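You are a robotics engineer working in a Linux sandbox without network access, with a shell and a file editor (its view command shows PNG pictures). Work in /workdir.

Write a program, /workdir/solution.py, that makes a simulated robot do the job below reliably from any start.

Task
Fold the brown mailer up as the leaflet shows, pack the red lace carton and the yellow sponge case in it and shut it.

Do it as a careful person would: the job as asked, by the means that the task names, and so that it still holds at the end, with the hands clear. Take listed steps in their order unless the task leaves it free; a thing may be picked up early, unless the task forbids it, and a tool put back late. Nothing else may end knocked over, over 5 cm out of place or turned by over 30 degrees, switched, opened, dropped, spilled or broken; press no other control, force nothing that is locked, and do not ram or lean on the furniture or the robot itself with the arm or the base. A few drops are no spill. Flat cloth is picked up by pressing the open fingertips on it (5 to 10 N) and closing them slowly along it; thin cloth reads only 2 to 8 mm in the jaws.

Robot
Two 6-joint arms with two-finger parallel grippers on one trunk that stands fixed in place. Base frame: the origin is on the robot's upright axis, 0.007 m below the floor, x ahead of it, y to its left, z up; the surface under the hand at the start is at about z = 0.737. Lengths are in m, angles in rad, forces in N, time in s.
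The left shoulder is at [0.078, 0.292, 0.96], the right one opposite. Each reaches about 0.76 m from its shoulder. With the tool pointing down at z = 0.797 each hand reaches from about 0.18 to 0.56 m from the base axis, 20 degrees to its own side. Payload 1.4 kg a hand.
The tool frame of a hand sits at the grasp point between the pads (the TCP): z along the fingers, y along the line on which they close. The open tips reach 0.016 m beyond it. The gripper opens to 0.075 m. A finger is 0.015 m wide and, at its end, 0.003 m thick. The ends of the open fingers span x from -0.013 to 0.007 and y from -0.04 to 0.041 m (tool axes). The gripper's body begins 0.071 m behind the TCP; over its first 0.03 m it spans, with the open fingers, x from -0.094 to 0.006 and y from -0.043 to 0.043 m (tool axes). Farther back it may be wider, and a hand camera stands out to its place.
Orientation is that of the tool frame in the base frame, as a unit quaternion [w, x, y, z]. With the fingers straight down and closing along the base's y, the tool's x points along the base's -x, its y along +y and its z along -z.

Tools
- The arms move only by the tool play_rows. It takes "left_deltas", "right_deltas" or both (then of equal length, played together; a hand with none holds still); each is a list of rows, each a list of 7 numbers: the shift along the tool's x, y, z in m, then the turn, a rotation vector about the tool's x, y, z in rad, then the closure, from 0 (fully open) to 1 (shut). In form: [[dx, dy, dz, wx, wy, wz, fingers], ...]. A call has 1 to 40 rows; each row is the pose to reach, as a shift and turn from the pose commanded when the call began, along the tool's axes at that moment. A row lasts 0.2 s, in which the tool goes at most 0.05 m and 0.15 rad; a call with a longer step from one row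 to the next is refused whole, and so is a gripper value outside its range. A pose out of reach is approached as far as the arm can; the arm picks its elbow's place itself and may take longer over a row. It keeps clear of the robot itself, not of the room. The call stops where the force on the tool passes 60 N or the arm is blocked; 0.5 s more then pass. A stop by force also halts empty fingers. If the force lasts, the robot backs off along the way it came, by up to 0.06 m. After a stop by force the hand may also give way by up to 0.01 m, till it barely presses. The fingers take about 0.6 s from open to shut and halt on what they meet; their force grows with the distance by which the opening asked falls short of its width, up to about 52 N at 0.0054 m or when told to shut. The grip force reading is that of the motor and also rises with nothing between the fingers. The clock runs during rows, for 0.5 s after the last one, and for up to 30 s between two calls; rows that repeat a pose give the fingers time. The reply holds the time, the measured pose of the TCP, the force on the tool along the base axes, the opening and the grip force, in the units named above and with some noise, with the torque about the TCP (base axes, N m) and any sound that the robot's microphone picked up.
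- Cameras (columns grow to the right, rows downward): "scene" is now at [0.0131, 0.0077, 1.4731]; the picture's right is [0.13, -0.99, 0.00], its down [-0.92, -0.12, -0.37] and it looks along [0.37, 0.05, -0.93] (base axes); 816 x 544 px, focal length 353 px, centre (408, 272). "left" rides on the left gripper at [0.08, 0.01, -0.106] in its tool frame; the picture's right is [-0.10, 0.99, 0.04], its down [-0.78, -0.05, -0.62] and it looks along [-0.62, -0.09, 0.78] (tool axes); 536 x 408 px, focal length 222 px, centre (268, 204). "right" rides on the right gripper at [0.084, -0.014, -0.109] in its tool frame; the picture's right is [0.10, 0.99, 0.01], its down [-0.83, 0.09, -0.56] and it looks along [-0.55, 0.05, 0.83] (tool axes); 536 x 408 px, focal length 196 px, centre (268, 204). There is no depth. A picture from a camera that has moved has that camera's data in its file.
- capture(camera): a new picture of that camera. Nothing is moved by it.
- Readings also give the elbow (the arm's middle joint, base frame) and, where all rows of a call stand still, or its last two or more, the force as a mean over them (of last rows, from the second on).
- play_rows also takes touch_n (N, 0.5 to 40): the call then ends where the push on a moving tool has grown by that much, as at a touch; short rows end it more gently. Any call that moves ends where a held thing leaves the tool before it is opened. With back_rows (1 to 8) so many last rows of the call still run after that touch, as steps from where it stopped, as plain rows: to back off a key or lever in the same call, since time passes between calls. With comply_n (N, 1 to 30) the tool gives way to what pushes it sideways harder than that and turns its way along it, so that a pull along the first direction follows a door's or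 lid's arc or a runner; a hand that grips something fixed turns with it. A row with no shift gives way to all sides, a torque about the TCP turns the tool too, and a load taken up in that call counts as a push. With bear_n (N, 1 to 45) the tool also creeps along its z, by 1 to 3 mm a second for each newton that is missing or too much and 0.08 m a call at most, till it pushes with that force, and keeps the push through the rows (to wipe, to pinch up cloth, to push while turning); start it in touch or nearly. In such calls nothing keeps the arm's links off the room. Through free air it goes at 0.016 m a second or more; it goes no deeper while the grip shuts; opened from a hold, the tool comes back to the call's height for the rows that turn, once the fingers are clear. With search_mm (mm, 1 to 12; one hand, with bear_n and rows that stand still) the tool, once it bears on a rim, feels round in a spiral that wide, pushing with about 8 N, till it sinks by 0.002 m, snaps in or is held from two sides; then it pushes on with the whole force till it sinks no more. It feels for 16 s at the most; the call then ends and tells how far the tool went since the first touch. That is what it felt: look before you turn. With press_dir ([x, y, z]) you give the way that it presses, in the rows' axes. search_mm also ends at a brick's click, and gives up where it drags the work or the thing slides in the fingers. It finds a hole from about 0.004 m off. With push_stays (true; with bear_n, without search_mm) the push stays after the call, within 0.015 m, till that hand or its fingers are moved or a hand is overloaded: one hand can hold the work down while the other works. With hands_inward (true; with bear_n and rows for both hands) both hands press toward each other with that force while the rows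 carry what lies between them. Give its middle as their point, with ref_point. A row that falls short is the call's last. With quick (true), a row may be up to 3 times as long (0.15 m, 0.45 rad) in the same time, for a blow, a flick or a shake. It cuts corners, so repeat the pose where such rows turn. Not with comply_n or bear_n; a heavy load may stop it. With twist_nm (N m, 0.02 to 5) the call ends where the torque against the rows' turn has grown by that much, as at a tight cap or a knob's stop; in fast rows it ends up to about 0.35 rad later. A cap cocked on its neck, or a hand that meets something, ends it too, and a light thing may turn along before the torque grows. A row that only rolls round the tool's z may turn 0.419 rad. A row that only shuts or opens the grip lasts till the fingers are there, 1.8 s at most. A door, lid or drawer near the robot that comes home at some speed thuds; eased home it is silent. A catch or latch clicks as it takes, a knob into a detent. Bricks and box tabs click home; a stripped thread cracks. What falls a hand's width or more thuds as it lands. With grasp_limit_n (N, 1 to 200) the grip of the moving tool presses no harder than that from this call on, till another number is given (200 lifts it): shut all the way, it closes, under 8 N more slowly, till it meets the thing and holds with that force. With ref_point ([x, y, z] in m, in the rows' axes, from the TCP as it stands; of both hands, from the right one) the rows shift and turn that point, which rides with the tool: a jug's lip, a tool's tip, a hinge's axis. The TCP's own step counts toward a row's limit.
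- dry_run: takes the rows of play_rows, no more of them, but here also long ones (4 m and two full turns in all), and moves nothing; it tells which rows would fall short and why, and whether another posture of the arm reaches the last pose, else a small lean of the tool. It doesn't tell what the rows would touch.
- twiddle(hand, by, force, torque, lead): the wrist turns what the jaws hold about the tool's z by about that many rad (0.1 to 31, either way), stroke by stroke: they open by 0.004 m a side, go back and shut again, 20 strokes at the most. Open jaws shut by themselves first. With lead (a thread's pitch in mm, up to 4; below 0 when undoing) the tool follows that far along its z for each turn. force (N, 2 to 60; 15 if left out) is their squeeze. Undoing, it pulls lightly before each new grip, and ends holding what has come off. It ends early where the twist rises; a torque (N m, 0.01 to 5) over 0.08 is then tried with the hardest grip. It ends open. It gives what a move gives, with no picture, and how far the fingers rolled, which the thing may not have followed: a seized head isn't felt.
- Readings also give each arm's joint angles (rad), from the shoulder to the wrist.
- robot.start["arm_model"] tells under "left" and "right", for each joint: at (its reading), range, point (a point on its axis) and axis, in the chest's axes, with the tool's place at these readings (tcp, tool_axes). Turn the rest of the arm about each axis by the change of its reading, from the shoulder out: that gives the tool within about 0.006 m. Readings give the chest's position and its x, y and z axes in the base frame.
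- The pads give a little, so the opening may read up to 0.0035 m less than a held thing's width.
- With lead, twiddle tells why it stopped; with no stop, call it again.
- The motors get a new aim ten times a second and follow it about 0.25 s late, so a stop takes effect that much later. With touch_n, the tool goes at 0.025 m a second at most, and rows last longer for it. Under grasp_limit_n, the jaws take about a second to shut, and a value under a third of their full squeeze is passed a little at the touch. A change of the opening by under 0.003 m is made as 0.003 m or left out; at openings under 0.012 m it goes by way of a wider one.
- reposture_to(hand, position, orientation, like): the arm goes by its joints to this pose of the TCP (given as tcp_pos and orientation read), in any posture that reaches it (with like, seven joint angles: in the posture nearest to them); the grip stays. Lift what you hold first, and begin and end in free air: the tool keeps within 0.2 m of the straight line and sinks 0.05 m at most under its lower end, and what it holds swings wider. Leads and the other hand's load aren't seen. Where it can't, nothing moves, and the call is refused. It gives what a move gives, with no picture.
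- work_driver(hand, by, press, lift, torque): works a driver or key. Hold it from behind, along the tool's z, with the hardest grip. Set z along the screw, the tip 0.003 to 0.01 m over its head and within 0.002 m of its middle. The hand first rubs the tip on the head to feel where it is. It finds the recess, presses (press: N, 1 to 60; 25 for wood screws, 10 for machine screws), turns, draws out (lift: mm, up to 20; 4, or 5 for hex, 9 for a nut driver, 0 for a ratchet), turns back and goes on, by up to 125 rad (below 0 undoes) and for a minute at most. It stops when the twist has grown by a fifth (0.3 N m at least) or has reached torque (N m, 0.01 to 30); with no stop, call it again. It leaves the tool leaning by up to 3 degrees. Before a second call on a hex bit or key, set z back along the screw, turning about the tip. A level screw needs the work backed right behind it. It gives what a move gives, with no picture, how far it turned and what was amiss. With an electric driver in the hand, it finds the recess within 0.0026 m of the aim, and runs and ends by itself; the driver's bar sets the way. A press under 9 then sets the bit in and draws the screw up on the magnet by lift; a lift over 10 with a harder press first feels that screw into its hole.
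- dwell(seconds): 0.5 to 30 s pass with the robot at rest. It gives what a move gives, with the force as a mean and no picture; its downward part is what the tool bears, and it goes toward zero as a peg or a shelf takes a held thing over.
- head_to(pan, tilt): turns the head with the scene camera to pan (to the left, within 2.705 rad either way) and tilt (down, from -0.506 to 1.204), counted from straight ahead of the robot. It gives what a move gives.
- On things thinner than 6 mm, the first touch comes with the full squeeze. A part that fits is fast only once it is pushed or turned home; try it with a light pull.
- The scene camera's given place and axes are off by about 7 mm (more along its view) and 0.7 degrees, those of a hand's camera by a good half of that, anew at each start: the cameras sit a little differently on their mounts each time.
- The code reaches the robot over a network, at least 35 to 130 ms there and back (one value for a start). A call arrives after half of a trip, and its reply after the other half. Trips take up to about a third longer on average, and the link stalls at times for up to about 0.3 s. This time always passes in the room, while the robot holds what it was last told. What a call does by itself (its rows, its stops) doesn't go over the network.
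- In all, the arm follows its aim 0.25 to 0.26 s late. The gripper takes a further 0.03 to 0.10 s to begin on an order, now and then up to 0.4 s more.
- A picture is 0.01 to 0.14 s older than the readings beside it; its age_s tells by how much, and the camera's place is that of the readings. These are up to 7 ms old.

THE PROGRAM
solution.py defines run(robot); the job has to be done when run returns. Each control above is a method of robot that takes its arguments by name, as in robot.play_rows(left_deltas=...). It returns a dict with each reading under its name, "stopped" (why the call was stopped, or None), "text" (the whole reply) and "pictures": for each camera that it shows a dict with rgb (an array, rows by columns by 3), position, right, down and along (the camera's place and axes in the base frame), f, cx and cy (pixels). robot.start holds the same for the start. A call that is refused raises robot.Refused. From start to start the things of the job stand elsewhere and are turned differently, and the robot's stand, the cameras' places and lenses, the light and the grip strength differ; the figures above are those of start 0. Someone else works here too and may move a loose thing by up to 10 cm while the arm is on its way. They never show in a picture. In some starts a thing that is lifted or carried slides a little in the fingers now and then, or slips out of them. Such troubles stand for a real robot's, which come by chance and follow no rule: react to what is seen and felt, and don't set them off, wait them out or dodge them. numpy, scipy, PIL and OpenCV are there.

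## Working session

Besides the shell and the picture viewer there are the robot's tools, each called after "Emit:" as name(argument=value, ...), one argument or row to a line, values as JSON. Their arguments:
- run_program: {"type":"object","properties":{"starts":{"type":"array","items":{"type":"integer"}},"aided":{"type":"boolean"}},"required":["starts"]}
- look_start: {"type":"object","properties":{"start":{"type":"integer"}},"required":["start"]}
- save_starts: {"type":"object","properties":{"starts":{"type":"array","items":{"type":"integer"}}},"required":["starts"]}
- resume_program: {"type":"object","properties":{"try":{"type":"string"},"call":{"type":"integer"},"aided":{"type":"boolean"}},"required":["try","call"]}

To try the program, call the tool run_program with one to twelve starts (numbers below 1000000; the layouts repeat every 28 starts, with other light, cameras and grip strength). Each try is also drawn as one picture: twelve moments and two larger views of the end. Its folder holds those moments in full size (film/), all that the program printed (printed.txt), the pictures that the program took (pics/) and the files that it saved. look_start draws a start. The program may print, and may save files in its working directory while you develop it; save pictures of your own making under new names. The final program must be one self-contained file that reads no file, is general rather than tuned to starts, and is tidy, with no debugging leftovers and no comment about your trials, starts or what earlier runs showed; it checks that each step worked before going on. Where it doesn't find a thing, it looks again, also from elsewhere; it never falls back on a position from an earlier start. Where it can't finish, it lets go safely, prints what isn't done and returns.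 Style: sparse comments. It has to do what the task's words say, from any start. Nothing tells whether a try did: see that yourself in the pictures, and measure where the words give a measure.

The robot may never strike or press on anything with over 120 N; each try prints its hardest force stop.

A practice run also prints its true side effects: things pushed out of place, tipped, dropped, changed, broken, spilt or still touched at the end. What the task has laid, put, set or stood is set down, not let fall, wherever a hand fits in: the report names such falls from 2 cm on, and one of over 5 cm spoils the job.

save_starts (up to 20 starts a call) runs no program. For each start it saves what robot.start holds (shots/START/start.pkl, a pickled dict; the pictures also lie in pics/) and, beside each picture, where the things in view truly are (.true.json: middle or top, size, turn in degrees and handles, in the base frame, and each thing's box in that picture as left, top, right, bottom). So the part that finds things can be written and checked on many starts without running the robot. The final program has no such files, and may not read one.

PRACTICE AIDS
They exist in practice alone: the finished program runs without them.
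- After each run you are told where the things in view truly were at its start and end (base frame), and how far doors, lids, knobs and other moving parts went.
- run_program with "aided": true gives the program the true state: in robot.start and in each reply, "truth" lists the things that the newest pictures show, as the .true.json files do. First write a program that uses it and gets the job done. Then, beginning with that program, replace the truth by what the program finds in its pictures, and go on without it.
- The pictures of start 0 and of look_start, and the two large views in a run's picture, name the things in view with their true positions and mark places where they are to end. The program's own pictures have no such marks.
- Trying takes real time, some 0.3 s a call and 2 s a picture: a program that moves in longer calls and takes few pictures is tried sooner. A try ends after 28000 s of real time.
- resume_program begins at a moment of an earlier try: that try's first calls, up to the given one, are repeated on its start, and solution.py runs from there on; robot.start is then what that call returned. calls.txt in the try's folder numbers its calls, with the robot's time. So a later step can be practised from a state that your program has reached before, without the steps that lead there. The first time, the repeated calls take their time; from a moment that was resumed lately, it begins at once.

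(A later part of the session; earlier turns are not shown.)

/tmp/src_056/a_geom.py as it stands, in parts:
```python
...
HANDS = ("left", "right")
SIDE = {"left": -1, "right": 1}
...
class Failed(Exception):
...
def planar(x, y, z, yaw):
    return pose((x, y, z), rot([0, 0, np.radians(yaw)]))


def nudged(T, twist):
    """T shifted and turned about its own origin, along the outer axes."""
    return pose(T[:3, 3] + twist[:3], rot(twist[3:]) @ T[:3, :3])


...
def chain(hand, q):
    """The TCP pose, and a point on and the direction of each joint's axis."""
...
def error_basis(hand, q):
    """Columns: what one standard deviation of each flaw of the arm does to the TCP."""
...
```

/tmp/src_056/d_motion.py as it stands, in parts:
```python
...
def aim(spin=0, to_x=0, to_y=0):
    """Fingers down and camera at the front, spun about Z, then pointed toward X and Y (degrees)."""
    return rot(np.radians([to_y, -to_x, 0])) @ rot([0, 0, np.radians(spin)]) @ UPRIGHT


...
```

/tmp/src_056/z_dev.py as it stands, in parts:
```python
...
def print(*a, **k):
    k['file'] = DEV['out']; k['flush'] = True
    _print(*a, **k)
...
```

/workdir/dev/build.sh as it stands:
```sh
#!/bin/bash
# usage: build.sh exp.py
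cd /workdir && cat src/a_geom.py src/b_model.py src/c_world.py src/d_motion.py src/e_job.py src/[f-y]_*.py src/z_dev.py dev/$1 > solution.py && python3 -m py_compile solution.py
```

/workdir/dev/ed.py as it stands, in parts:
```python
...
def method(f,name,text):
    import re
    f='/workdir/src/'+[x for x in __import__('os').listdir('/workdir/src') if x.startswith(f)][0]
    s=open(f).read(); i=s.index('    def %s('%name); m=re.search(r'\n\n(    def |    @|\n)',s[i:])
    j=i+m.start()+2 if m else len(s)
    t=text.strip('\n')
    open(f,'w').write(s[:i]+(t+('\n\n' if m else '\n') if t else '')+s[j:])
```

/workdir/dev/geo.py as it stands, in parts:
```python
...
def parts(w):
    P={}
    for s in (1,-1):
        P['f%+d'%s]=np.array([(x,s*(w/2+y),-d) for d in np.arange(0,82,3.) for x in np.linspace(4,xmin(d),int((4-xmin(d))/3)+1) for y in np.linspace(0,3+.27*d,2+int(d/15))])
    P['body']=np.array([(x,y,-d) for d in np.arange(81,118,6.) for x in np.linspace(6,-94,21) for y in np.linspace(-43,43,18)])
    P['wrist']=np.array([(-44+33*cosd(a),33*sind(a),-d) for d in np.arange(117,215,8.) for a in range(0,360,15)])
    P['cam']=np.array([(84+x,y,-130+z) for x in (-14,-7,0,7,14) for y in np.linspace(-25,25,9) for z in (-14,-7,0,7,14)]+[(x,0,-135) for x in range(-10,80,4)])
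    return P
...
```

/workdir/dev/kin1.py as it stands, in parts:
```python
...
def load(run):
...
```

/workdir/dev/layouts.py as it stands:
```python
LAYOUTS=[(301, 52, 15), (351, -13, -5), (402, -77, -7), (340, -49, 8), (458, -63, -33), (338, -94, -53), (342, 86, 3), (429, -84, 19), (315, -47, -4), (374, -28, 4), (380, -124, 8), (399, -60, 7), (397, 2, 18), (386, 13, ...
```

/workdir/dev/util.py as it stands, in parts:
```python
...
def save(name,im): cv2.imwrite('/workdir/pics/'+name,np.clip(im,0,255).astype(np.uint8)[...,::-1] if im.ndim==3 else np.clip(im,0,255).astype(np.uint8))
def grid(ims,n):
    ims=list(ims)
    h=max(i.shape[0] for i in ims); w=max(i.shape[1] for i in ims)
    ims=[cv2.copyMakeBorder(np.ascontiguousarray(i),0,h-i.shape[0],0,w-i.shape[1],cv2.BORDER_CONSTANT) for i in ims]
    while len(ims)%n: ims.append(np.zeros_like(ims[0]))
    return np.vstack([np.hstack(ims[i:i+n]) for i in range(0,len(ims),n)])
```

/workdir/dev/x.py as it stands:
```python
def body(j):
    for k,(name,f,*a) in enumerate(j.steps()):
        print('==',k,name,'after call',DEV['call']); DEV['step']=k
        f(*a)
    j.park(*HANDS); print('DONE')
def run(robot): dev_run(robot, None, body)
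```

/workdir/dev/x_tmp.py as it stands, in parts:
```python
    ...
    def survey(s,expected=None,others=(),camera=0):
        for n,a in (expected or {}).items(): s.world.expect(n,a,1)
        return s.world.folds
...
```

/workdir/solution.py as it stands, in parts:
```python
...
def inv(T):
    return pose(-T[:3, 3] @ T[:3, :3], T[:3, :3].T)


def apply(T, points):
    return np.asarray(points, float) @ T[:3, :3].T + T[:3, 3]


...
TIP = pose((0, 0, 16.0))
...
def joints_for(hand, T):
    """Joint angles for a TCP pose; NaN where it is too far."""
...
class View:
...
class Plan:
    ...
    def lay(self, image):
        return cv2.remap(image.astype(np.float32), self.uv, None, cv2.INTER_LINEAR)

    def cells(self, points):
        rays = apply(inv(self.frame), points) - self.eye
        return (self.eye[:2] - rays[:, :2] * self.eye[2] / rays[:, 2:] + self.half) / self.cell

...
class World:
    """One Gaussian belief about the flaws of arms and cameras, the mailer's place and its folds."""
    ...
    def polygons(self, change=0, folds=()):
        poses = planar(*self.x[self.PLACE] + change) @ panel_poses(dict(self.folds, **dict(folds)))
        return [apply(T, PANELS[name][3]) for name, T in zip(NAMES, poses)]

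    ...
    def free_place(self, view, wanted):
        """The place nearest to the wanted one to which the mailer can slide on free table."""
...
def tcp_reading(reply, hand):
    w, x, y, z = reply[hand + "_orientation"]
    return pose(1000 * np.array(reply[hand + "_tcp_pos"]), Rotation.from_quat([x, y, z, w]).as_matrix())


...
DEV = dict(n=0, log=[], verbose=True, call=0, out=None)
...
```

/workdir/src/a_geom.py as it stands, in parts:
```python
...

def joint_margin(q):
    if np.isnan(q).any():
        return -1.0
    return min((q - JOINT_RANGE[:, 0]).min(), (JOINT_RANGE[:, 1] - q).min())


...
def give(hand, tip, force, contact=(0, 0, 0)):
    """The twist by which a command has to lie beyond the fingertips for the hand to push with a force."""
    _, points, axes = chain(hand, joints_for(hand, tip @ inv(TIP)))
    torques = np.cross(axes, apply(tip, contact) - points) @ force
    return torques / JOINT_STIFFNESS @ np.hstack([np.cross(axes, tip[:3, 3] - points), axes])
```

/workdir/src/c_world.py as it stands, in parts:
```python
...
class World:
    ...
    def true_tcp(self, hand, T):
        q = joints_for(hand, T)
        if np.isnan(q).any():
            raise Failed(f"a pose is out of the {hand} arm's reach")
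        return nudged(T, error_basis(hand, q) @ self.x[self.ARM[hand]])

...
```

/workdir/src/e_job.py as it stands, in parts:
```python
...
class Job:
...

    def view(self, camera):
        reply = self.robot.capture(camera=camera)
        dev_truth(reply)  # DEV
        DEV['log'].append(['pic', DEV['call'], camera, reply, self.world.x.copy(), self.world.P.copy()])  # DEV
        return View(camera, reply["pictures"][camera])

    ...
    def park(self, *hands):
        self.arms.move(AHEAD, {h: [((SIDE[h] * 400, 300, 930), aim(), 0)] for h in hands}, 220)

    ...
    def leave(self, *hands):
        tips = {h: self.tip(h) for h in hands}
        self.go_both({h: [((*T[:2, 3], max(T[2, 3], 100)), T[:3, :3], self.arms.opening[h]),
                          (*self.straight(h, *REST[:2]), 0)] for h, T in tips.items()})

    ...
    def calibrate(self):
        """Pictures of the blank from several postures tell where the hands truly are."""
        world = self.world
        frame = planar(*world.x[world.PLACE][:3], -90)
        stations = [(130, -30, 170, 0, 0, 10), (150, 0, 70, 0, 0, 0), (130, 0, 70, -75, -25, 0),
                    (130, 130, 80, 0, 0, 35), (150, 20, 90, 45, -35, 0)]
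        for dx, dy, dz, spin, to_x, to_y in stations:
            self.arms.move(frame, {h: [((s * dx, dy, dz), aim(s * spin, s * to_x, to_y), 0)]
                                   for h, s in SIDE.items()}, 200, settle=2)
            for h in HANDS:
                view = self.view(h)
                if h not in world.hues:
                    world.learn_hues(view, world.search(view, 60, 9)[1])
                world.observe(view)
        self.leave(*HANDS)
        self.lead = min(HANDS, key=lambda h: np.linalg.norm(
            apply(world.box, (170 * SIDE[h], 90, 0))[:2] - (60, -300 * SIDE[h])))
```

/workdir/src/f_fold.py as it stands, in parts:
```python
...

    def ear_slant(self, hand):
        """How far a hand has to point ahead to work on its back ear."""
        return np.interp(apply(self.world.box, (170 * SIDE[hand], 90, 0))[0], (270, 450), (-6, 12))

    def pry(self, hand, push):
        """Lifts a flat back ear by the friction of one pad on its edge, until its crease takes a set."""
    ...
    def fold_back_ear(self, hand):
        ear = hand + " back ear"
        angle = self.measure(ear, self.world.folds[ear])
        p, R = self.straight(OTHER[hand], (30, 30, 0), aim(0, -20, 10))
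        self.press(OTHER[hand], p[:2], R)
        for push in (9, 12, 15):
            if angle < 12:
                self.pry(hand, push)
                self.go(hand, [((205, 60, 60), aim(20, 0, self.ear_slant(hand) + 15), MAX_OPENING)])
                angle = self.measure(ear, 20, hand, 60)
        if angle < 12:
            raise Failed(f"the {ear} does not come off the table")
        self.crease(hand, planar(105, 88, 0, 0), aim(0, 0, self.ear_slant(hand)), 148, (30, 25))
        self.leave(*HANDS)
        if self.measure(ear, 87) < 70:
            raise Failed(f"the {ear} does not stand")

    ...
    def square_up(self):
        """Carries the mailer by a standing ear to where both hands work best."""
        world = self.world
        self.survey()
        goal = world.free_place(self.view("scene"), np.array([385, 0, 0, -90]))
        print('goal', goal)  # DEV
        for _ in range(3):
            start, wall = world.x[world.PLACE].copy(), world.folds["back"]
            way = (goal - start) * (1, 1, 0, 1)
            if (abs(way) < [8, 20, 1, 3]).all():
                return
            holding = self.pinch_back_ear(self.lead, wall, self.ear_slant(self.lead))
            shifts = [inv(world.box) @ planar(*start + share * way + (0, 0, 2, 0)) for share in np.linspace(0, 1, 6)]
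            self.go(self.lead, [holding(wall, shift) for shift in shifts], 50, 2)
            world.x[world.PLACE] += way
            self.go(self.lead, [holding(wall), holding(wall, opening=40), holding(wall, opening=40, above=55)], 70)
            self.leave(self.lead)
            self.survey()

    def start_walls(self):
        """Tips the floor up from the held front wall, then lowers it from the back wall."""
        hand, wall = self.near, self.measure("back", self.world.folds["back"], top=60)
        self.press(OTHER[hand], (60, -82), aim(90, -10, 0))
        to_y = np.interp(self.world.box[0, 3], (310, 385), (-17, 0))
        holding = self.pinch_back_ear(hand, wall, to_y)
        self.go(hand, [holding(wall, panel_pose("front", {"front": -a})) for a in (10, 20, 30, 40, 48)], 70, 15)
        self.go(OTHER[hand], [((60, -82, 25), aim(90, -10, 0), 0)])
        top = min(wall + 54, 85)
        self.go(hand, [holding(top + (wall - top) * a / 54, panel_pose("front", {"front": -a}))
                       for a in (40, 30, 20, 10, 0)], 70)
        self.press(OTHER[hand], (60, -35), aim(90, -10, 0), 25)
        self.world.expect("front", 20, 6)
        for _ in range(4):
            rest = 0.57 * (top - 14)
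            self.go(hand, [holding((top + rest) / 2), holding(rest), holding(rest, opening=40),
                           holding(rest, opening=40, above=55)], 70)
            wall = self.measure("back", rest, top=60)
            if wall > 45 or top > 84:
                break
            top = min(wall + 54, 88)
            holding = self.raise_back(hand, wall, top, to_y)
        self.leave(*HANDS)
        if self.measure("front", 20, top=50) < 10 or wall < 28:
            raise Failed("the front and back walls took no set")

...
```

Emit:
resume_program(
  try="057_start13",
  call=1,
)

```text
start 13: the program crashed; ended at 2 s after 0 calls; force stops 0; side effects: none; picture: runs/058_start13/film.png
truly, at the start (base frame, m): brown mailer middle [0.386, 0.013, 0.733], turned -95.0 degrees; red lace carton middle [0.41, 0.41, 0.741], turned 165.0 degrees; brown mailer inside top [0.39, 0.013, 0.735], turned -95.0 degrees; yellow sponge case middle [0.406, -0.316, 0.741], turned -24.0 degrees; brown mailer right front ear middle [0.278, -0.113, 0.733], turned to -0.0 degrees (shut 90.0, open 0.0); brown mailer left wall top middle [0.402, 0.187, 0.733], turned to 0.0 degrees (shut 90.0, open 0.0); brown mailer left outer wall middle [0.399, 0.152, 0.733], turned to 0.0 degrees (shut 90.0, open 0.0); brown mailer left front ear middle [0.302, 0.156, 0.733], turned to -0.0 degrees (shut 90.0, open 0.0); brown mailer right outer wall middle [0.374, -0.126, 0.733], turned to 0.0 degrees (shut 90.0, open 0.0); brown mailer left inner wall middle [0.405, 0.221, 0.733], turned to 0.0 degrees (shut 90.0, open 0.0); brown mailer right wall top middle [0.371, -0.161, 0.733], turned to 0.0 degrees (shut 90.0, open 0.0); brown mailer right inner wall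 middle [0.368, -0.195, 0.733], turned to 0.0 degrees (shut 90.0, open 0.0); brown mailer front wall middle [0.289, 0.022, 0.733], turned to 0.0 degrees (shut 90.0, open 0.0); brown mailer left back ear middle [0.495, 0.139, 0.733], turned to 0.0 degrees (shut 90.0, open 0.0); brown mailer right back ear middle [0.471, -0.13, 0.733], turned to 0.0 degrees (shut 90.0, open 0.0); brown mailer back wall middle [0.484, 0.004, 0.733], turned to -0.0 degrees (shut 90.0, open 0.0)
truly, at the end (base frame, m): brown mailer middle [0.386, 0.013, 0.733], turned -95.0 degrees; red lace carton middle [0.41, 0.41, 0.741], turned 165.0 degrees; brown mailer inside top [0.39, 0.013, 0.735], turned -95.0 degrees; yellow sponge case middle [0.406, -0.316, 0.741], turned -24.0 degrees; brown mailer left wall top middle [0.402, 0.187, 0.733], turned to 0.0 degrees (shut 90.0, open 0.0); brown mailer right inner wall middle [0.368, -0.195, 0.733], turned to 0.0 degrees (shut 90.0, open 0.0); brown mailer left inner wall middle [0.405, 0.221, 0.733], turned to 0.0 degrees (shut 90.0, open 0.0); brown mailer right wall top middle [0.371, -0.161, 0.733], turned to 0.0 degrees (shut 90.0, open 0.0); brown mailer left outer wall middle [0.399, 0.152, 0.733], turned to 0.0 degrees (shut 90.0, open 0.0); brown mailer right outer wall middle [0.374, -0.126, 0.733], turned to 0.0 degrees (shut 90.0, open 0.0); brown mailer left front ear middle [0.302, 0.156, 0.733], turned to -0.0 degrees (shut 90.0, open 0.0); brown mailer right back ear middle [0.471, -0.13, 0.733], turned to 0.0 degrees (shut 90.0, open 0.0); brown mailer right front ear middle [0.278, -0.113, 0.733], turned to -0.0 degrees (shut 90.0, open 0.0); brown mailer left back ear middle [0.495, 0.139, 0.733], turned to 0.0 degrees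 (shut 90.0, open 0.0); brown mailer front wall middle [0.289, 0.022, 0.733], turned to 0.0 degrees (shut 90.0, open 0.0); brown mailer right lid wing middle [0.571, -0.125, 0.733], turned to 0.0 degrees (shut 90.0, open 0.0)
truly, parts that move: brown mailer right front ear turns from 90 (shut) to 0 (open) degrees: -0 at the start, -0 to -0 on the way, -0 at the end; brown mailer left wall top turns from 90 (shut) to 0 (open) degrees: 0 at the start, 0 to 0 on the way, 0 at the end; brown mailer left outer wall turns from 90 (shut) to 0 (open) degrees: 0 at the start, 0 to 0 on the way, 0 at the end; brown mailer left front ear turns from 90 (shut) to 0 (open) degrees: -0 at the start, -0 to -0 on the way, -0 at the end; brown mailer right outer wall turns from 90 (shut) to 0 (open) degrees: 0 at the start, 0 to 0 on the way, 0 at the end; brown mailer left inner wall turns from 90 (shut) to 0 (open) degrees: 0 at the start, 0 to 0 on the way, 0 at the end; brown mailer right wall top turns from 90 (shut) to 0 (open) degrees: 0 at the start, 0 to 0 on the way, 0 at the end; brown mailer right inner wall turns from 90 (shut) to 0 (open) degrees: 0 at the start, 0 to 0 on the way, 0 at the end
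Traceback (most recent call last):
  File "solution.py", line 1413, in run
    dry(robot,[(385,0,0),(385,0,5),(385,0,-5),(385,-50,4),(385,-50,-4),(365,0,0),(365,-50,0),(350,-40,0),(405,0,0),(405,-50,0),(420,-60,0),(385,-90,0),(301,52,0,385,0,0),(315,-47,0,385,0,0),(330,-85,-5,385,0,0),(338,-94,-53,385,-40,0),(313,54,27,385,0,0),(359,-21,40,385,0,0)],range(2,17))
    ~~~^^^^^^^^^^^^^^^^^^^^^^^^^^^^^^^^^^^^^^^^^^^^^^^^^^^^^^^^^^^^^^^^^^^^^^^^^^^^^^^^^^^^^^^^^^^^^^^^^^^^^^^^^^^^^^^^^^^^^^^^^^^^^^^^^^^^^^^^^^^^^^^^^^^^^^^^^^^^^^^^^^^^^^^^^^^^^^^^^^^^^^^^^^^^^^^^^^^^^^^^^^^^^^^^^^^^^^^^^^^^^^^^^^^^^^^^^^^^^^^^^^^^^^^^^^^^^^^^^^^^^^^^^^^^^^^^^^^^^^^^^^
  File "solution.py", line 1359, in dry
    real=Job(robot); real.arms.move(AHEAD,{h:[((SIDE[h]*200,380,900),aim(SIDE[h]*30,0,10),0)] for h in HANDS},200)
  File "solution.py", line 667, in __init__
    self.world = World(robot.start)
                 ~~~~~^^^^^^^^^^^^^
  File "solution.py", line 322, in __init__
    self.mount = {h: inv(tcp_reading(start, h)) @ camera_reading(start["pictures"][h]) for h in HANDS}
                                                                 ~~~~~~~~~~~~~~~~~^^^
KeyError: 'left'
```

```bash
cd /workdir && cat $(ls -d runs/* | tail -1)/log.txt | cut -c1-900
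```

```text
(no output)
```

```bash
cd /workdir && (cat dev/x_dry.py dev/layouts.py dev/x.py; echo "def run(robot):
    if [t['centre'] for t in robot.start['truth'] if t['name']=='brown mailer'][0][:2]!=[0.386,0.013]: return dev_run(robot,None,body)
    dry(robot,[(385,0,0),(385,0,5),(385,0,-5),(385,-50,4),(385,-50,-4),(365,0,0),(365,-50,0),(350,-40,0),(405,0,0),(405,-50,0),(420,-60,0),(385,-90,0),(301,52,0,385,0,0),(315,-47,0,385,0,0),(330,-85,-5,385,0,0),(338,-94,-53,385,-40,0),(313,54,27,385,0,0),(359,-21,40,385,0,0)],range(2,17))") > dev/x_tmp.py; dev/build.sh x_tmp.py
cat > dev/sum <<'E'
#!/usr/bin/env python3
# sum [run] [tail]: one line a start, and the end of those that failed
import sys,glob,re
run=sys.argv[1] if len(sys.argv)>1 and sys.argv[1]!='-' else sorted(glob.glob('/workdir/runs/*'))[-1].split('/')[-1][:3]
n=int(sys.argv[2]) if len(sys.argv)>2 else 6
for d in sorted(glob.glob('/workdir/runs/%s_*'%run),key=lambda d:int(d.split('start')[-1])):
    try: L=open(d+'/log.txt').read().split('\n')
    except OSError: continue
    st=[l for l in L if l.startswith('==')]
    print('#####',d.split('/')[-1],'DONE' if 'DONE' in L else st[-1:] ,' '.join(re.sub(r'\s+',' ',l) for l in L if re.match(r'goal|held|  MOVED',l))[:400])
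    for i,l in enumerate(L):
        if l.startswith(('Traceback','RETRY')):
            for x in L[max(i-n,0):i]: print(x[:330])
            if l.startswith('RETRY'): print(l[:300])
            else: print('  ',' > '.join(re.findall(r', in (\w+)','\n'.join(L[i:]))[2:]),[x for x in L[i:] if x.strip()][-1][:200])
E
chmod +x dev/sum
```

```text
(no output)
```

Emit:
run_program(
  starts=[13,4,8,5],
  aided=true,
)

```text
start 13: the program ran to its end; ended at 45 s after 439 calls; force stops 0; side effects: none; picture: runs/059_start13/film.png
truly, at the start (base frame, m): brown mailer middle [0.386, 0.013, 0.733], turned -95.0 degrees; red lace carton middle [0.41, 0.41, 0.741], turned 165.0 degrees; brown mailer inside top [0.39, 0.013, 0.735], turned -95.0 degrees; yellow sponge case middle [0.406, -0.316, 0.741], turned -24.0 degrees; brown mailer right front ear middle [0.278, -0.113, 0.733], turned to -0.0 degrees (shut 90.0, open 0.0); brown mailer left wall top middle [0.402, 0.187, 0.733], turned to 0.0 degrees (shut 90.0, open 0.0); brown mailer left outer wall middle [0.399, 0.152, 0.733], turned to 0.0 degrees (shut 90.0, open 0.0); brown mailer left front ear middle [0.302, 0.156, 0.733], turned to -0.0 degrees (shut 90.0, open 0.0); brown mailer right outer wall middle [0.374, -0.126, 0.733], turned to 0.0 degrees (shut 90.0, open 0.0); brown mailer left inner wall middle [0.405, 0.221, 0.733], turned to 0.0 degrees (shut 90.0, open 0.0); brown mailer right wall top middle [0.371, -0.161, 0.733], turned to 0.0 degrees (shut 90.0, open 0.0); brown mailer right inner wall middle [0.368, -0.195, 0.733], turned to 0.0 degrees (shut 90.0, open 0.0); brown mailer front wall middle [0.289, 0.022, 0.733], turned to 0.0 degrees (shut 90.0, open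 0.0); brown mailer left back ear middle [0.495, 0.139, 0.733], turned to 0.0 degrees (shut 90.0, open 0.0); brown mailer right back ear middle [0.471, -0.13, 0.733], turned to 0.0 degrees (shut 90.0, open 0.0); brown mailer back wall middle [0.484, 0.004, 0.733], turned to -0.0 degrees (shut 90.0, open 0.0)
truly, at the end (base frame, m): brown mailer middle [0.386, 0.013, 0.733], turned -95.0 degrees; red lace carton middle [0.41, 0.41, 0.741], turned 165.0 degrees; brown mailer inside top [0.39, 0.013, 0.735], turned -95.0 degrees; yellow sponge case middle [0.406, -0.316, 0.741], turned -24.0 degrees; brown mailer left wall top middle [0.402, 0.187, 0.733], turned to 0.0 degrees (shut 90.0, open 0.0); brown mailer right inner wall middle [0.368, -0.195, 0.733], turned to 0.0 degrees (shut 90.0, open 0.0); brown mailer left inner wall middle [0.405, 0.221, 0.733], turned to 0.0 degrees (shut 90.0, open 0.0); brown mailer right wall top middle [0.371, -0.161, 0.733], turned to 0.0 degrees (shut 90.0, open 0.0); brown mailer left outer wall middle [0.399, 0.152, 0.733], turned to 0.0 degrees (shut 90.0, open 0.0); brown mailer right outer wall middle [0.374, -0.126, 0.733], turned to 0.0 degrees (shut 90.0, open 0.0); brown mailer left front ear middle [0.302, 0.156, 0.733], turned to -0.0 degrees (shut 90.0, open 0.0); brown mailer right back ear middle [0.471, -0.13, 0.733], turned to 0.0 degrees (shut 90.0, open 0.0); brown mailer right front ear middle [0.278, -0.113, 0.733], turned to -0.0 degrees (shut 90.0, open 0.0); brown mailer left back ear middle [0.495, 0.139, 0.733], turned to 0.0 degrees (shut 90.0, open 0.0); brown mailer front wall middle [0.289, 0.022, 0.733], turned to 0.0 degrees (shut 90.0, open 0.0); brown mailer right lid wing middle [0.571, -0.125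, 0.733], turned to 0.0 degrees (shut 90.0, open 0.0)
truly, parts that move: brown mailer right front ear turns from 90 (shut) to 0 (open) degrees: -0 at the start, -0 to -0 on the way, -0 at the end; brown mailer left wall top turns from 90 (shut) to 0 (open) degrees: 0 at the start, 0 to 0 on the way, 0 at the end; brown mailer left outer wall turns from 90 (shut) to 0 (open) degrees: 0 at the start, 0 to 0 on the way, 0 at the end; brown mailer left front ear turns from 90 (shut) to 0 (open) degrees: -0 at the start, -0 to -0 on the way, -0 at the end; brown mailer right outer wall turns from 90 (shut) to 0 (open) degrees: 0 at the start, 0 to 0 on the way, 0 at the end; brown mailer left inner wall turns from 90 (shut) to 0 (open) degrees: 0 at the start, 0 to 0 on the way, 0 at the end; brown mailer right wall top turns from 90 (shut) to 0 (open) degrees: 0 at the start, 0 to 0 on the way, 0 at the end; brown mailer right inner wall turns from 90 (shut) to 0 (open) degrees: 0 at the start, 0 to 0 on the way, 0 at the end

start 4: the program ran to its end; ended at 87 s after 50 calls; force stops 0; side effects: mailer is still touched; mailer left back ear is still touched; picture: runs/059_start4/film.png
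truly, at the start (base frame, m): brown mailer middle [0.458, -0.063, 0.737], turned -123.0 degrees; red lace carton middle [0.506, 0.242, 0.744], turned 134.0 degrees; brown mailer inside top [0.461, -0.065, 0.738], turned -123.0 degrees; yellow sponge case middle [0.483, -0.385, 0.744], turned 100.0 degrees; brown mailer right inner wall middle [0.344, -0.239, 0.737], turned to 0.0 degrees (shut 90.0, open 0.0); brown mailer right wall top middle [0.362, -0.21, 0.737], turned to 0.0 degrees (shut 90.0, open 0.0); brown mailer right outer wall middle [0.381, -0.18, 0.737], turned to 0.0 degrees (shut 90.0, open 0.0); brown mailer right back ear middle [0.465, -0.229, 0.737], turned to 0.0 degrees (shut 90.0, open 0.0)
truly, at the end (base frame, m): brown mailer middle [0.422, -0.084, 0.737], turned -96.0 degrees; red lace carton middle [0.506, 0.242, 0.744], turned 134.0 degrees; brown mailer inside top [0.426, -0.084, 0.738], turned -96.0 degrees; yellow sponge case middle [0.483, -0.385, 0.744], turned 100.0 degrees; brown mailer left back ear middle [0.534, 0.039, 0.737], turned to 0.3 degrees (shut 90.0, open 0.0); brown mailer back wall middle [0.52, -0.095, 0.737], turned to -0.0 degrees (shut 90.0, open 0.0); brown mailer left outer wall middle [0.438, 0.055, 0.737], turned to 0.4 degrees (shut 90.0, open 0.0); brown mailer right back ear middle [0.507, -0.202, 0.767], turned to 84.5 degrees (shut 90.0, open 0.0); brown mailer left wall top middle [0.442, 0.09, 0.737], turned to 0.0 degrees (shut 90.0, open 0.0); brown mailer left lid wing middle [0.631, 0.014, 0.737], turned to 0.4 degrees (shut 90.0, open 0.0); brown mailer right outer wall middle [0.407, -0.223, 0.737], turned to 0.0 degrees (shut 90.0, open 0.0); brown mailer left inner wall middle [0.446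, 0.124, 0.738], turned to 0.0 degrees (shut 90.0, open 0.0); brown mailer front wall middle [0.325, -0.073, 0.737], turned to 0.0 degrees (shut 90.0, open 0.0); brown mailer right wall top middle [0.403, -0.257, 0.737], turned to 0.0 degrees (shut 90.0, open 0.0); brown mailer right front ear middle [0.311, -0.207, 0.737], turned to 0.0 degrees (shut 90.0, open 0.0); brown mailer lid middle [0.616, -0.105, 0.737], turned to 0.1 degrees (shut 90.0, open 0.0)
truly, parts that move: brown mailer right inner wall turns from 90 (shut) to 0 (open) degrees: 0 at the start, 0 to 0 on the way, 0 at the end; brown mailer right wall top turns from 90 (shut) to 0 (open) degrees: 0 at the start, 0 to 0 on the way, 0 at the end; brown mailer right outer wall turns from 90 (shut) to 0 (open) degrees: 0 at the start, 0 to 0 on the way, 0 at the end; brown mailer right back ear turns from 90 (shut) to 0 (open) degrees: 0 at the start, 0 to 145.6 on the way, 84.5 at the end; brown mailer right front ear turns from 90 (shut) to 0 (open) degrees: -0 at the start, -0 to -0 on the way, 0 at the end; brown mailer right lid wing turns from 90 (shut) to 0 (open) degrees: 0 at the start, 0 to 0 on the way, 0 at the end; brown mailer left front ear turns from 90 (shut) to 0 (open) degrees: -0 at the start, -0 to 0.5 on the way, 0.5 at the end; brown mailer back wall turns from 90 (shut) to 0 (open) degrees: -0 at the start, -0.2 to -0 on the way, -0 at the end
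  r = _umath_linalg.det(a, signature=signature)

start 8: the program ran to its end; ended at 169 s after 85 calls; force stops 0; side effects: mailer is still touched; picture: runs/059_start8/film.png
truly, at the start (base frame, m): brown mailer middle [0.315, -0.047, 0.725], turned -94.0 degrees; red lace carton middle [0.389, 0.291, 0.733], turned -83.0 degrees; brown mailer inside top [0.319, -0.047, 0.727], turned -94.0 degrees; yellow sponge case middle [0.299, -0.406, 0.733], turned 11.0 degrees; brown mailer left outer wall middle [0.326, 0.093, 0.725], turned to 0.0 degrees (shut 90.0, open 0.0); brown mailer left wall top middle [0.329, 0.128, 0.725], turned to 0.0 degrees (shut 90.0, open 0.0); brown mailer left inner wall middle [0.331, 0.162, 0.725], turned to 0.0 degrees (shut 90.0, open 0.0); brown mailer left front ear middle [0.229, 0.095, 0.725], turned to -0.0 degrees (shut 90.0, open 0.0); brown mailer left back ear middle [0.422, 0.081, 0.725], turned to 0.0 degrees (shut 90.0, open 0.0); brown mailer right outer wall middle [0.305, -0.186, 0.725], turned to 0.0 degrees (shut 90.0, open 0.0); brown mailer right wall top middle [0.302, -0.221, 0.725], turned to 0.0 degrees (shut 90.0, open 0.0); brown mailer front wall middle [0.218, -0.039, 0.725], turned to 0.0 degrees (shut 90.0, open 0.0); brown mailer right front ear middle [0.209, -0.174, 0.725], turned to -0.0 degrees (shut 90.0, open 0.0); brown mailer back wall middle [0.413, -0.054, 0.725], turned to -0.0 degrees (shut 90.0, open 0.0); brown mailer right inner wall middle [0.3, -0.255, 0.725], turned to 0.0 degrees (shut 90.0, open 0.0); brown mailer right back ear middle [0.402, -0.188, 0.725], turned to 0.0 degrees (shut 90.0, open 0.0)
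truly, at the end (base frame, m): brown mailer middle [0.311, -0.042, 0.725], turned -94.0 degrees; red lace carton middle [0.389, 0.291, 0.733], turned -83.0 degrees; brown mailer inside top [0.315, -0.042, 0.727], turned -94.0 degrees; brown mailer back wall middle [0.401, -0.048, 0.746], turned to 40.7 degrees (shut 90.0, open 0.0); brown mailer right back ear middle [0.373, -0.153, 0.768], turned to 85.5 degrees (shut 90.0, open 0.0); brown mailer left front ear middle [0.226, 0.1, 0.738], turned to 0.3 degrees (shut 90.0, open 0.0); brown mailer front wall middle [0.216, -0.035, 0.738], turned to 23.4 degrees (shut 90.0, open 0.0); brown mailer right outer wall middle [0.301, -0.181, 0.726], turned to 0.6 degrees (shut 90.0, open 0.0); brown mailer left back ear middle [0.388, 0.06, 0.768], turned to 86.1 degrees (shut 90.0, open 0.0); brown mailer right wall top middle [0.298, -0.216, 0.726], turned to -0.0 degrees (shut 90.0, open 0.0); brown mailer lid middle [0.474, -0.053, 0.809], turned to -0.0 degrees (shut 90.0, open 0.0); brown mailer right front ear middle [0.207, -0.169, 0.738], turned to -0.0 degrees (shut 90.0, open 0.0); brown mailer left outer wall middle [0.32, 0.098, 0.726], turned to 0.0 degrees (shut 90.0, open 0.0); brown mailer right lid wing middle [0.466, -0.173, 0.81], turned to 0.0 degrees (shut 90.0, open 0.0); brown mailer left wall top middle [0.323, 0.133, 0.726], turned to -0.0 degrees (shut 90.0, open 0.0); brown mailer right inner wall middle [0.296, -0.25, 0.726], turned to -0.0 degrees (shut 90.0, open 0.0)
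truly, parts that move: brown mailer left outer wall turns from 90 (shut) to 0 (open) degrees: 0 at the start, -0.3 to 6 on the way, 0 at the end; brown mailer left wall top turns from 90 (shut) to 0 (open) degrees: 0 at the start, 0 to 0 on the way, -0 at the end; brown mailer left inner wall turns from 90 (shut) to 0 (open) degrees: 0 at the start, 0 to 0 on the way, -0 at the end; brown mailer left front ear turns from 90 (shut) to 0 (open) degrees: -0 at the start, -0 to 0.3 on the way, 0.3 at the end; brown mailer left back ear turns from 90 (shut) to 0 (open) degrees: 0 at the start, 0 to 148.4 on the way, 86.1 at the end; brown mailer right outer wall turns from 90 (shut) to 0 (open) degrees: 0 at the start, 0 to 0.9 on the way, 0.6 at the end; brown mailer right wall top turns from 90 (shut) to 0 (open) degrees: 0 at the start, 0 to 0 on the way, -0 at the end; brown mailer front wall turns from 90 (shut) to 0 (open) degrees: 0 at the start, 0 to 47 on the way, 23.4 at the end

start 5: the program ran to its end; ended at 46 s after 30 calls; force stops 0; side effects: mailer is still touched; picture: runs/059_start5/film.png
truly, at the start (base frame, m): brown mailer middle [0.338, -0.094, 0.727], turned -143.0 degrees; red lace carton middle [0.392, 0.267, 0.734], turned 66.0 degrees; brown mailer inside top [0.34, -0.097, 0.728], turned -143.0 degrees; yellow sponge case middle [0.331, -0.421, 0.734], turned 40.0 degrees; brown mailer right back ear middle [0.288, -0.252, 0.727], turned to 0.0 degrees (shut 90.0, open 0.0); brown mailer front wall middle [0.279, -0.016, 0.727], turned to 0.0 degrees (shut 90.0, open 0.0); brown mailer right lid wing middle [0.36, -0.323, 0.727], turned to 0.0 degrees (shut 90.0, open 0.0); brown mailer right outer wall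 middle [0.226, -0.178, 0.727], turned to 0.0 degrees (shut 90.0, open 0.0); brown mailer right wall top middle [0.198, -0.199, 0.727], turned to 0.0 degrees (shut 90.0, open 0.0); brown mailer back wall middle [0.397, -0.172, 0.727], turned to -0.0 degrees (shut 90.0, open 0.0); brown mailer left front ear middle [0.387, 0.065, 0.727], turned to -0.0 degrees (shut 90.0, open 0.0); brown mailer right inner wall middle [0.171, -0.22, 0.727], turned to 0.0 degrees (shut 90.0, open 0.0); brown mailer lid middle [0.455, -0.249, 0.727], turned to 0.0 degrees (shut 90.0, open 0.0); brown mailer right front ear middle [0.172, -0.098, 0.727], turned to -0.0 degrees (shut 90.0, open 0.0); brown mailer left outer wall middle [0.449, -0.009, 0.727], turned to 0.0 degrees (shut 90.0, open 0.0); brown mailer left wall top middle [0.477, 0.012, 0.727], turned to 0.0 degrees (shut 90.0, open 0.0)
truly, at the end (base frame, m): brown mailer middle [0.338, -0.094, 0.727], turned -143.0 degrees; red lace carton middle [0.392, 0.267, 0.734], turned 66.0 degrees; brown mailer inside top [0.34, -0.097, 0.728], turned -143.0 degrees; yellow sponge case middle [0.331, -0.421, 0.734], turned 40.0 degrees; brown mailer right back ear middle [0.29, -0.251, 0.737], turned to 20.3 degrees (shut 90.0, open 0.0); brown mailer right wall top middle [0.198, -0.2, 0.727], turned to -0.0 degrees (shut 90.0, open 0.0); brown mailer left outer wall middle [0.449, -0.01, 0.727], turned to 0.0 degrees (shut 90.0, open 0.0); brown mailer right inner wall middle [0.171, -0.22, 0.727], turned to -0.0 degrees (shut 90.0, open 0.0); brown mailer front wall middle [0.279, -0.016, 0.727], turned to 0.0 degrees (shut 90.0, open 0.0); brown mailer right outer wall middle [0.226, -0.179, 0.727], turned to 0.0 degrees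 (shut 90.0, open 0.0); brown mailer back wall middle [0.397, -0.172, 0.727], turned to 0.0 degrees (shut 90.0, open 0.0); brown mailer left front ear middle [0.387, 0.064, 0.727], turned to 0.0 degrees (shut 90.0, open 0.0); brown mailer left wall top middle [0.477, 0.012, 0.727], turned to -0.0 degrees (shut 90.0, open 0.0); brown mailer right lid wing middle [0.36, -0.323, 0.727], turned to 0.0 degrees (shut 90.0, open 0.0); brown mailer left back ear middle [0.503, -0.09, 0.727], turned to 0.0 degrees (shut 90.0, open 0.0); brown mailer left inner wall middle [0.504, 0.032, 0.727], turned to -0.0 degrees (shut 90.0, open 0.0)
truly, parts that move: brown mailer right back ear turns from 90 (shut) to 0 (open) degrees: 0 at the start, 0 to 44.8 on the way, 20.3 at the end; brown mailer front wall turns from 90 (shut) to 0 (open) degrees: 0 at the start, 0 to 0 on the way, 0 at the end; brown mailer right lid wing turns from 90 (shut) to 0 (open) degrees: 0 at the start, 0 to 0 on the way, 0 at the end; brown mailer right outer wall turns from 90 (shut) to 0 (open) degrees: 0 at the start, 0 to 0 on the way, 0 at the end; brown mailer right wall top turns from 90 (shut) to 0 (open) degrees: 0 at the start, 0 to 0 on the way, -0 at the end; brown mailer back wall turns from 90 (shut) to 0 (open) degrees: -0 at the start, -0 to -0 on the way, 0 at the end; brown mailer left front ear turns from 90 (shut) to 0 (open) degrees: -0 at the start, -0 to -0 on the way, 0 at the end; brown mailer right inner wall turns from 90 (shut) to 0 (open) degrees: 0 at the start, 0 to 0 on the way, -0 at the end
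```

```bash
cd /workdir && cat runs/059_start13/log.txt | cut -c1-900; dev/sum
```

```text
every row is in reach
(385, 0, 0) 
(385, 0, 5) 
(385, 0, -5) 
(385, -50, 4) [8 turn_front_ears:921 lj6 0.04]
(385, -50, -4) 
(365, 0, 0) 
(365, -50, 0) 
(350, -40, 0) [7 crease:898 l body 1]
(405, 0, 0) [5 pinch_back_ear:839 lj3 -0.09]
(405, -50, 0) 
(420, -60, 0) 
(385, -90, 0) [8 turn_front_ears:921 lj6 0.04]
(301, 52, 0, 385, 0, 0) 
(315, -47, 0, 385, 0, 0) 
(330, -85, -5, 385, 0, 0) 
(338, -94, -53, 385, -40, 0) [3 square_up:863 rfar -1.0] [2 crease:898 r body 1]
(313, 54, 27, 385, 0, 0) 
(359, -21, 40, 385, 0, 0) 
##### 059_start4 ['== 4 fold the other back ear after call 43'] goal [425. -75. 735.3 -95. ]
#45 t77 | R [27,33,11] e[0,1,-1] F[-1,1,2] w0 
#46 t79 | R [28,30,-3] e[-20,7,18] F[0,-1,23] w0 
#47 t81 | L [-138,92,16] e[-1,0,1] F[0,2,1] w75 
#48 t82 | L [-140,91,1] e[2,5,10] F[3,6,11] w75 
#49 t84 | L [-133,90,1] e[-30,1,2] F[-11,-8,7] w75 
#50 t86 | L [-125,89,4] e[-26,-4,-3] F[-10,-6,2] w75 
   fold_back_ear > pry > go > go_both > move > between > rotvec > scipy > svd > _raise_linalgerror_svd_nonconvergence numpy.linalg.LinAlgError: SVD did not converge
##### 059_start5 ['== 2 fold one back ear after call 18'] 
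#26 t40 | R [111,91,49] e[19,-7,-1] F[5,0,1] w75 Rbe=45
#27 t42 | R [134,94,78] e[0,2,-1] F[0,0,-2] w75 Rbe=20
#28 t44 | R [204,61,61] e[-1,1,1] F[-3,1,-1] w75 
  TRUE [0.338, -0.094, 0.727] -143.0 tilt 0 Rbe=20
  seen 13 right 118 of 239 [ 353.7  -92.2  724.8 -142.8] Rbe=20
#30 t46 | R [183,85,27] e[3,-3,22] F[2,1,6] w0  right hand out of reach, approached as far as the arm can: row 8 (row 8: the arm would meet the robot's body; short by 0.004 m and 0.0 rad)
   fold_back_ear > crease > go > go_both > move > play <run_path>.Failed: a move fell short: out of reach
##### 059_start8 ['== 7 raise the front wall after call 80'] goal [321. -45. 723.4 -95. ] goal [321. -45. 723.4 -95. ]
  TRUE [0.311, -0.042, 0.725] -94.0 tilt 0 Lbe=86 Rbe=86
  seen 25 scene 230 of 348 [317.4 -43.8 723.4 -94.5] front=23 back=42 lid=-1 Lbe=87 Lwing=-2 Louter=-2 Ltop=2 Linner=1 Rbe=87 Rwing=-1 Router=-1 Rtop=2
#82 t164 | L [-78,-132,69] e[2,-2,-1] F[-3,-2,1] w0 
#83 t167 | R [25,29,12] e[0,1,0] F[1,-2,2] w0 
#84 t168 | R [29,25,0] e[-12,9,12] F[1,0,28] w0 
#85 t169 | L [-75,-134,66] e[-5,8,61] F[-3,0,2] w0  left hand out of reach, approached as far as the arm can: row 1 (row 1: the arm would meet the robot's body; short by 0.012 m and 0.07 rad)
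   fold_front > crease > go > go_both > move > play <run_path>.Failed: a move fell short: out of reach
##### 059_start13 [] 
```

```bash
cd /workdir && cat > /tmp/b.py <<'E'
import sys,pickle; sys.path.insert(0,'/workdir/dev')
from geo import *
for run,h in (('059_start5','right'),('059_start8','left'),('056_start8','right')):
    log=pickle.load(open('/workdir/runs/%s/log.pkl'%run,'rb')); r=[e for e in log if e[0]=='play'][-1][2]
    T=tcp_reading(r,h)@TIP
    print(run,joints_for(h,T@inv(TIP)),{k:apply(T,v)[apply(T,v)[:,0].argmin()].round() for k,v in parts(0).items()}); print([l for l in r['text'].split('\n') if 'reach' in l])
E
python3 /tmp/b.py
cat > dev/pv.py <<'E'
# pv.py run_start ... : free_place on the last scene picture before each 'goal'
import sys,pickle,re; sys.path.insert(0,'/workdir/dev')
from geo import *
import solution as S
S.DEV['out']=sys.stdout; ims=[]
for run in sys.argv[1:]:
    log=pickle.load(open('/workdir/runs/%s/log.pkl'%run,'rb')); w=World(log[0][3]); w.hues=log[0][2]
    P=[e for e in log if e[0]=='pic' and e[2]=='scene']
    for c in re.findall(r'== \d+ (?:square|bring).* (\d+)\n',open('/workdir/runs/%s/log.txt'%run).read()):
        e=[e for e in P if e[1]==int(c)+2][0]; w.x=e[4].copy(); v=View('scene',e[3]['pictures']['scene'])
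        g=w.free_place(v,np.array([385,0,0,-90.])); print(run,w.x[w.PLACE],g)
        plan,room,sup=w.dev
        im=np.dstack([plan.lay(v.rgb[...,i]) for i in range(3)]).astype(np.uint8); im[room<1]=im[room<1]//2+(120,0,0); im[(sup>0)&(sup<6)]=(0,0,255)
        for poly in w.polygons(g-w.x[w.PLACE]):
            poly[:,2]=g[2]; cv2.polylines(im,[plan.cells(poly).round().astype(np.int32)],True,(255,255,0),1)
        ims.append(im.transpose(1,0,2)[::-1,::-1][:230])
util.save('a.jpg',util.grid(ims,4))
E
python3 dev/pv.py 059_start4 059_start8
```

```text
059_start5 [-0.409  0.285  2.77   0.004  1.104  0.587] {'f+1': array([ 223., -295.,  819.]), 'f-1': array([ 204., -307.,  809.]), 'body': array([ 180., -328.,  834.]), 'wrist': array([ 187., -384.,  919.]), 'cam': array([ 133., -257.,  882.])}
["right hand out of reach, approached as far as the arm can: row 8 (row 8: the arm would meet the robot's body; short by 0.004 m and 0.0 rad)"]
059_start8 [ 1.045  0.17   2.403  0.322  1.364 -0.573] {'f+1': array([183., -12., 879.]), 'f-1': array([159.,  -5., 894.]), 'body': array([141.,  -5., 895.]), 'wrist': array([156.,  53., 913.]), 'cam': array([172., 160., 877.])}
["left hand out of reach, approached as far as the arm can: row 1 (row 1: the arm would meet the robot's body; short by 0.012 m and 0.07 rad)"]
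056_start8 [ 0.791 -0.187  2.68  -0.075  2.213  0.637] {'f+1': array([ 264., -147.,  906.]), 'f-1': array([ 262., -172.,  905.]), 'body': array([ 231., -189.,  924.]), 'wrist': array([ 167., -151.,  998.]), 'cam': array([ 156., -163.,  868.])}
["right hand out of reach, approached as far as the arm can: row 2 (row 2: the arm would meet the robot's body; short by 0.006 m and 0.035 rad)"]
059_start4 [ 462.803  -52.49   735.269 -122.018] [425.    -75.    735.269 -95.   ]
059_start8 [320.174 -47.399 723.36  -94.678] [321.   -45.   723.36 -95.  ]
059_start8 [317.44  -43.747 723.384 -94.468] [321.    -45.    723.384 -95.   ]
```

View /workdir/pics/a.jpg

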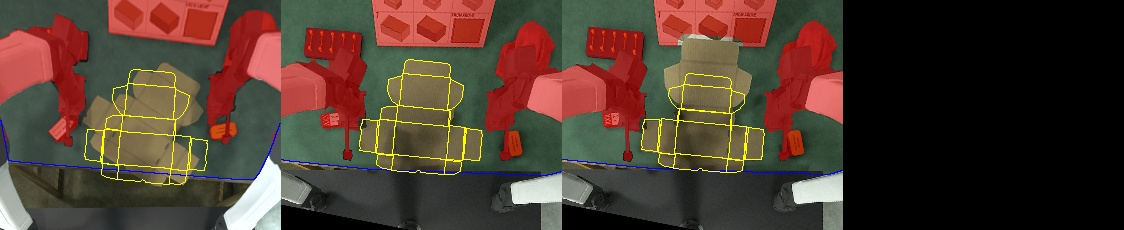

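```bash
cd /workdir && python3 - <<'E'
import sys; sys.path.insert(0,'dev'); from ed import *
method('f','ear_slant','''
    def ear_slant(self, hand):
        """How far a hand has to point ahead to work on its back ear."""
        return np.interp(self.ear_distance(hand), (200, 380, 440, 520), (-20, 11, 13, 28))
''')
sub('e','''    def view(self, camera):''','''    def ear_distance(self, hand):
        return np.linalg.norm(apply(self.world.box, (170 * SIDE[hand], 90, 0))[:2] - (60, -300 * SIDE[hand]))

    def view(self, camera):''')
sub('e','''key=lambda h: np.linalg.norm(
            apply(world.box, (170 * SIDE[h], 90, 0))[:2] - (60, -300 * SIDE[h])))''','key=self.ear_distance)')
sub('f','planar(105, 88, 0, 0), aim(0, 0, self.ear_slant(hand))','planar(105, 88, 0, 0), aim(min(slant, 0), 0, slant)')
sub('f','aim(20, 0, self.ear_slant(hand) + 15)','aim(20 + min(slant, 0), 0, slant + 15)')
sub('f','''        ear = hand + " back ear"
''','''        ear, slant = hand + " back ear", self.ear_slant(hand)
''')
sub('f','wall, self.ear_slant(self.lead))','wall, max(self.ear_slant(self.lead), 10))')
sub('f','(310, 385), (-17, 0))','(310, 385, 440), (-17, 0, 18))')
sub('f','''        world = self.world
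        self.survey()
        goal''','''        world = self.world
        self.park(*HANDS)
        self.survey()
        goal''')
sub('f','''        print('goal', goal)  # DEV
''','''        print('goal', goal)  # DEV
        self.leave(*HANDS)
''')
sub('a','''    _, points, axes = chain(hand, joints_for(hand, tip @ inv(TIP)))
''','''    _, points, axes = chain(hand, reached_joints(hand, tip @ inv(TIP)))
''')
sub('a','''def joint_margin(q):''','''def reached_joints(hand, T):
    q = joints_for(hand, T)
    if np.isnan(q).any():
        raise Failed(f"a pose is out of the {hand} arm's reach")
    return q


def joint_margin(q):''')
sub('c','''        q = joints_for(hand, T)
        if np.isnan(q).any():
            raise Failed(f"a pose is out of the {hand} arm's reach")
        return nudged(T, error_basis(hand, q) @''','''        return nudged(T, error_basis(hand, reached_joints(hand, T)) @''')
E
sed -i 's/int(c)+2\]/int(c)+3]/' dev/pv.py; dev/build.sh x.py
```

```text
(no output)
```

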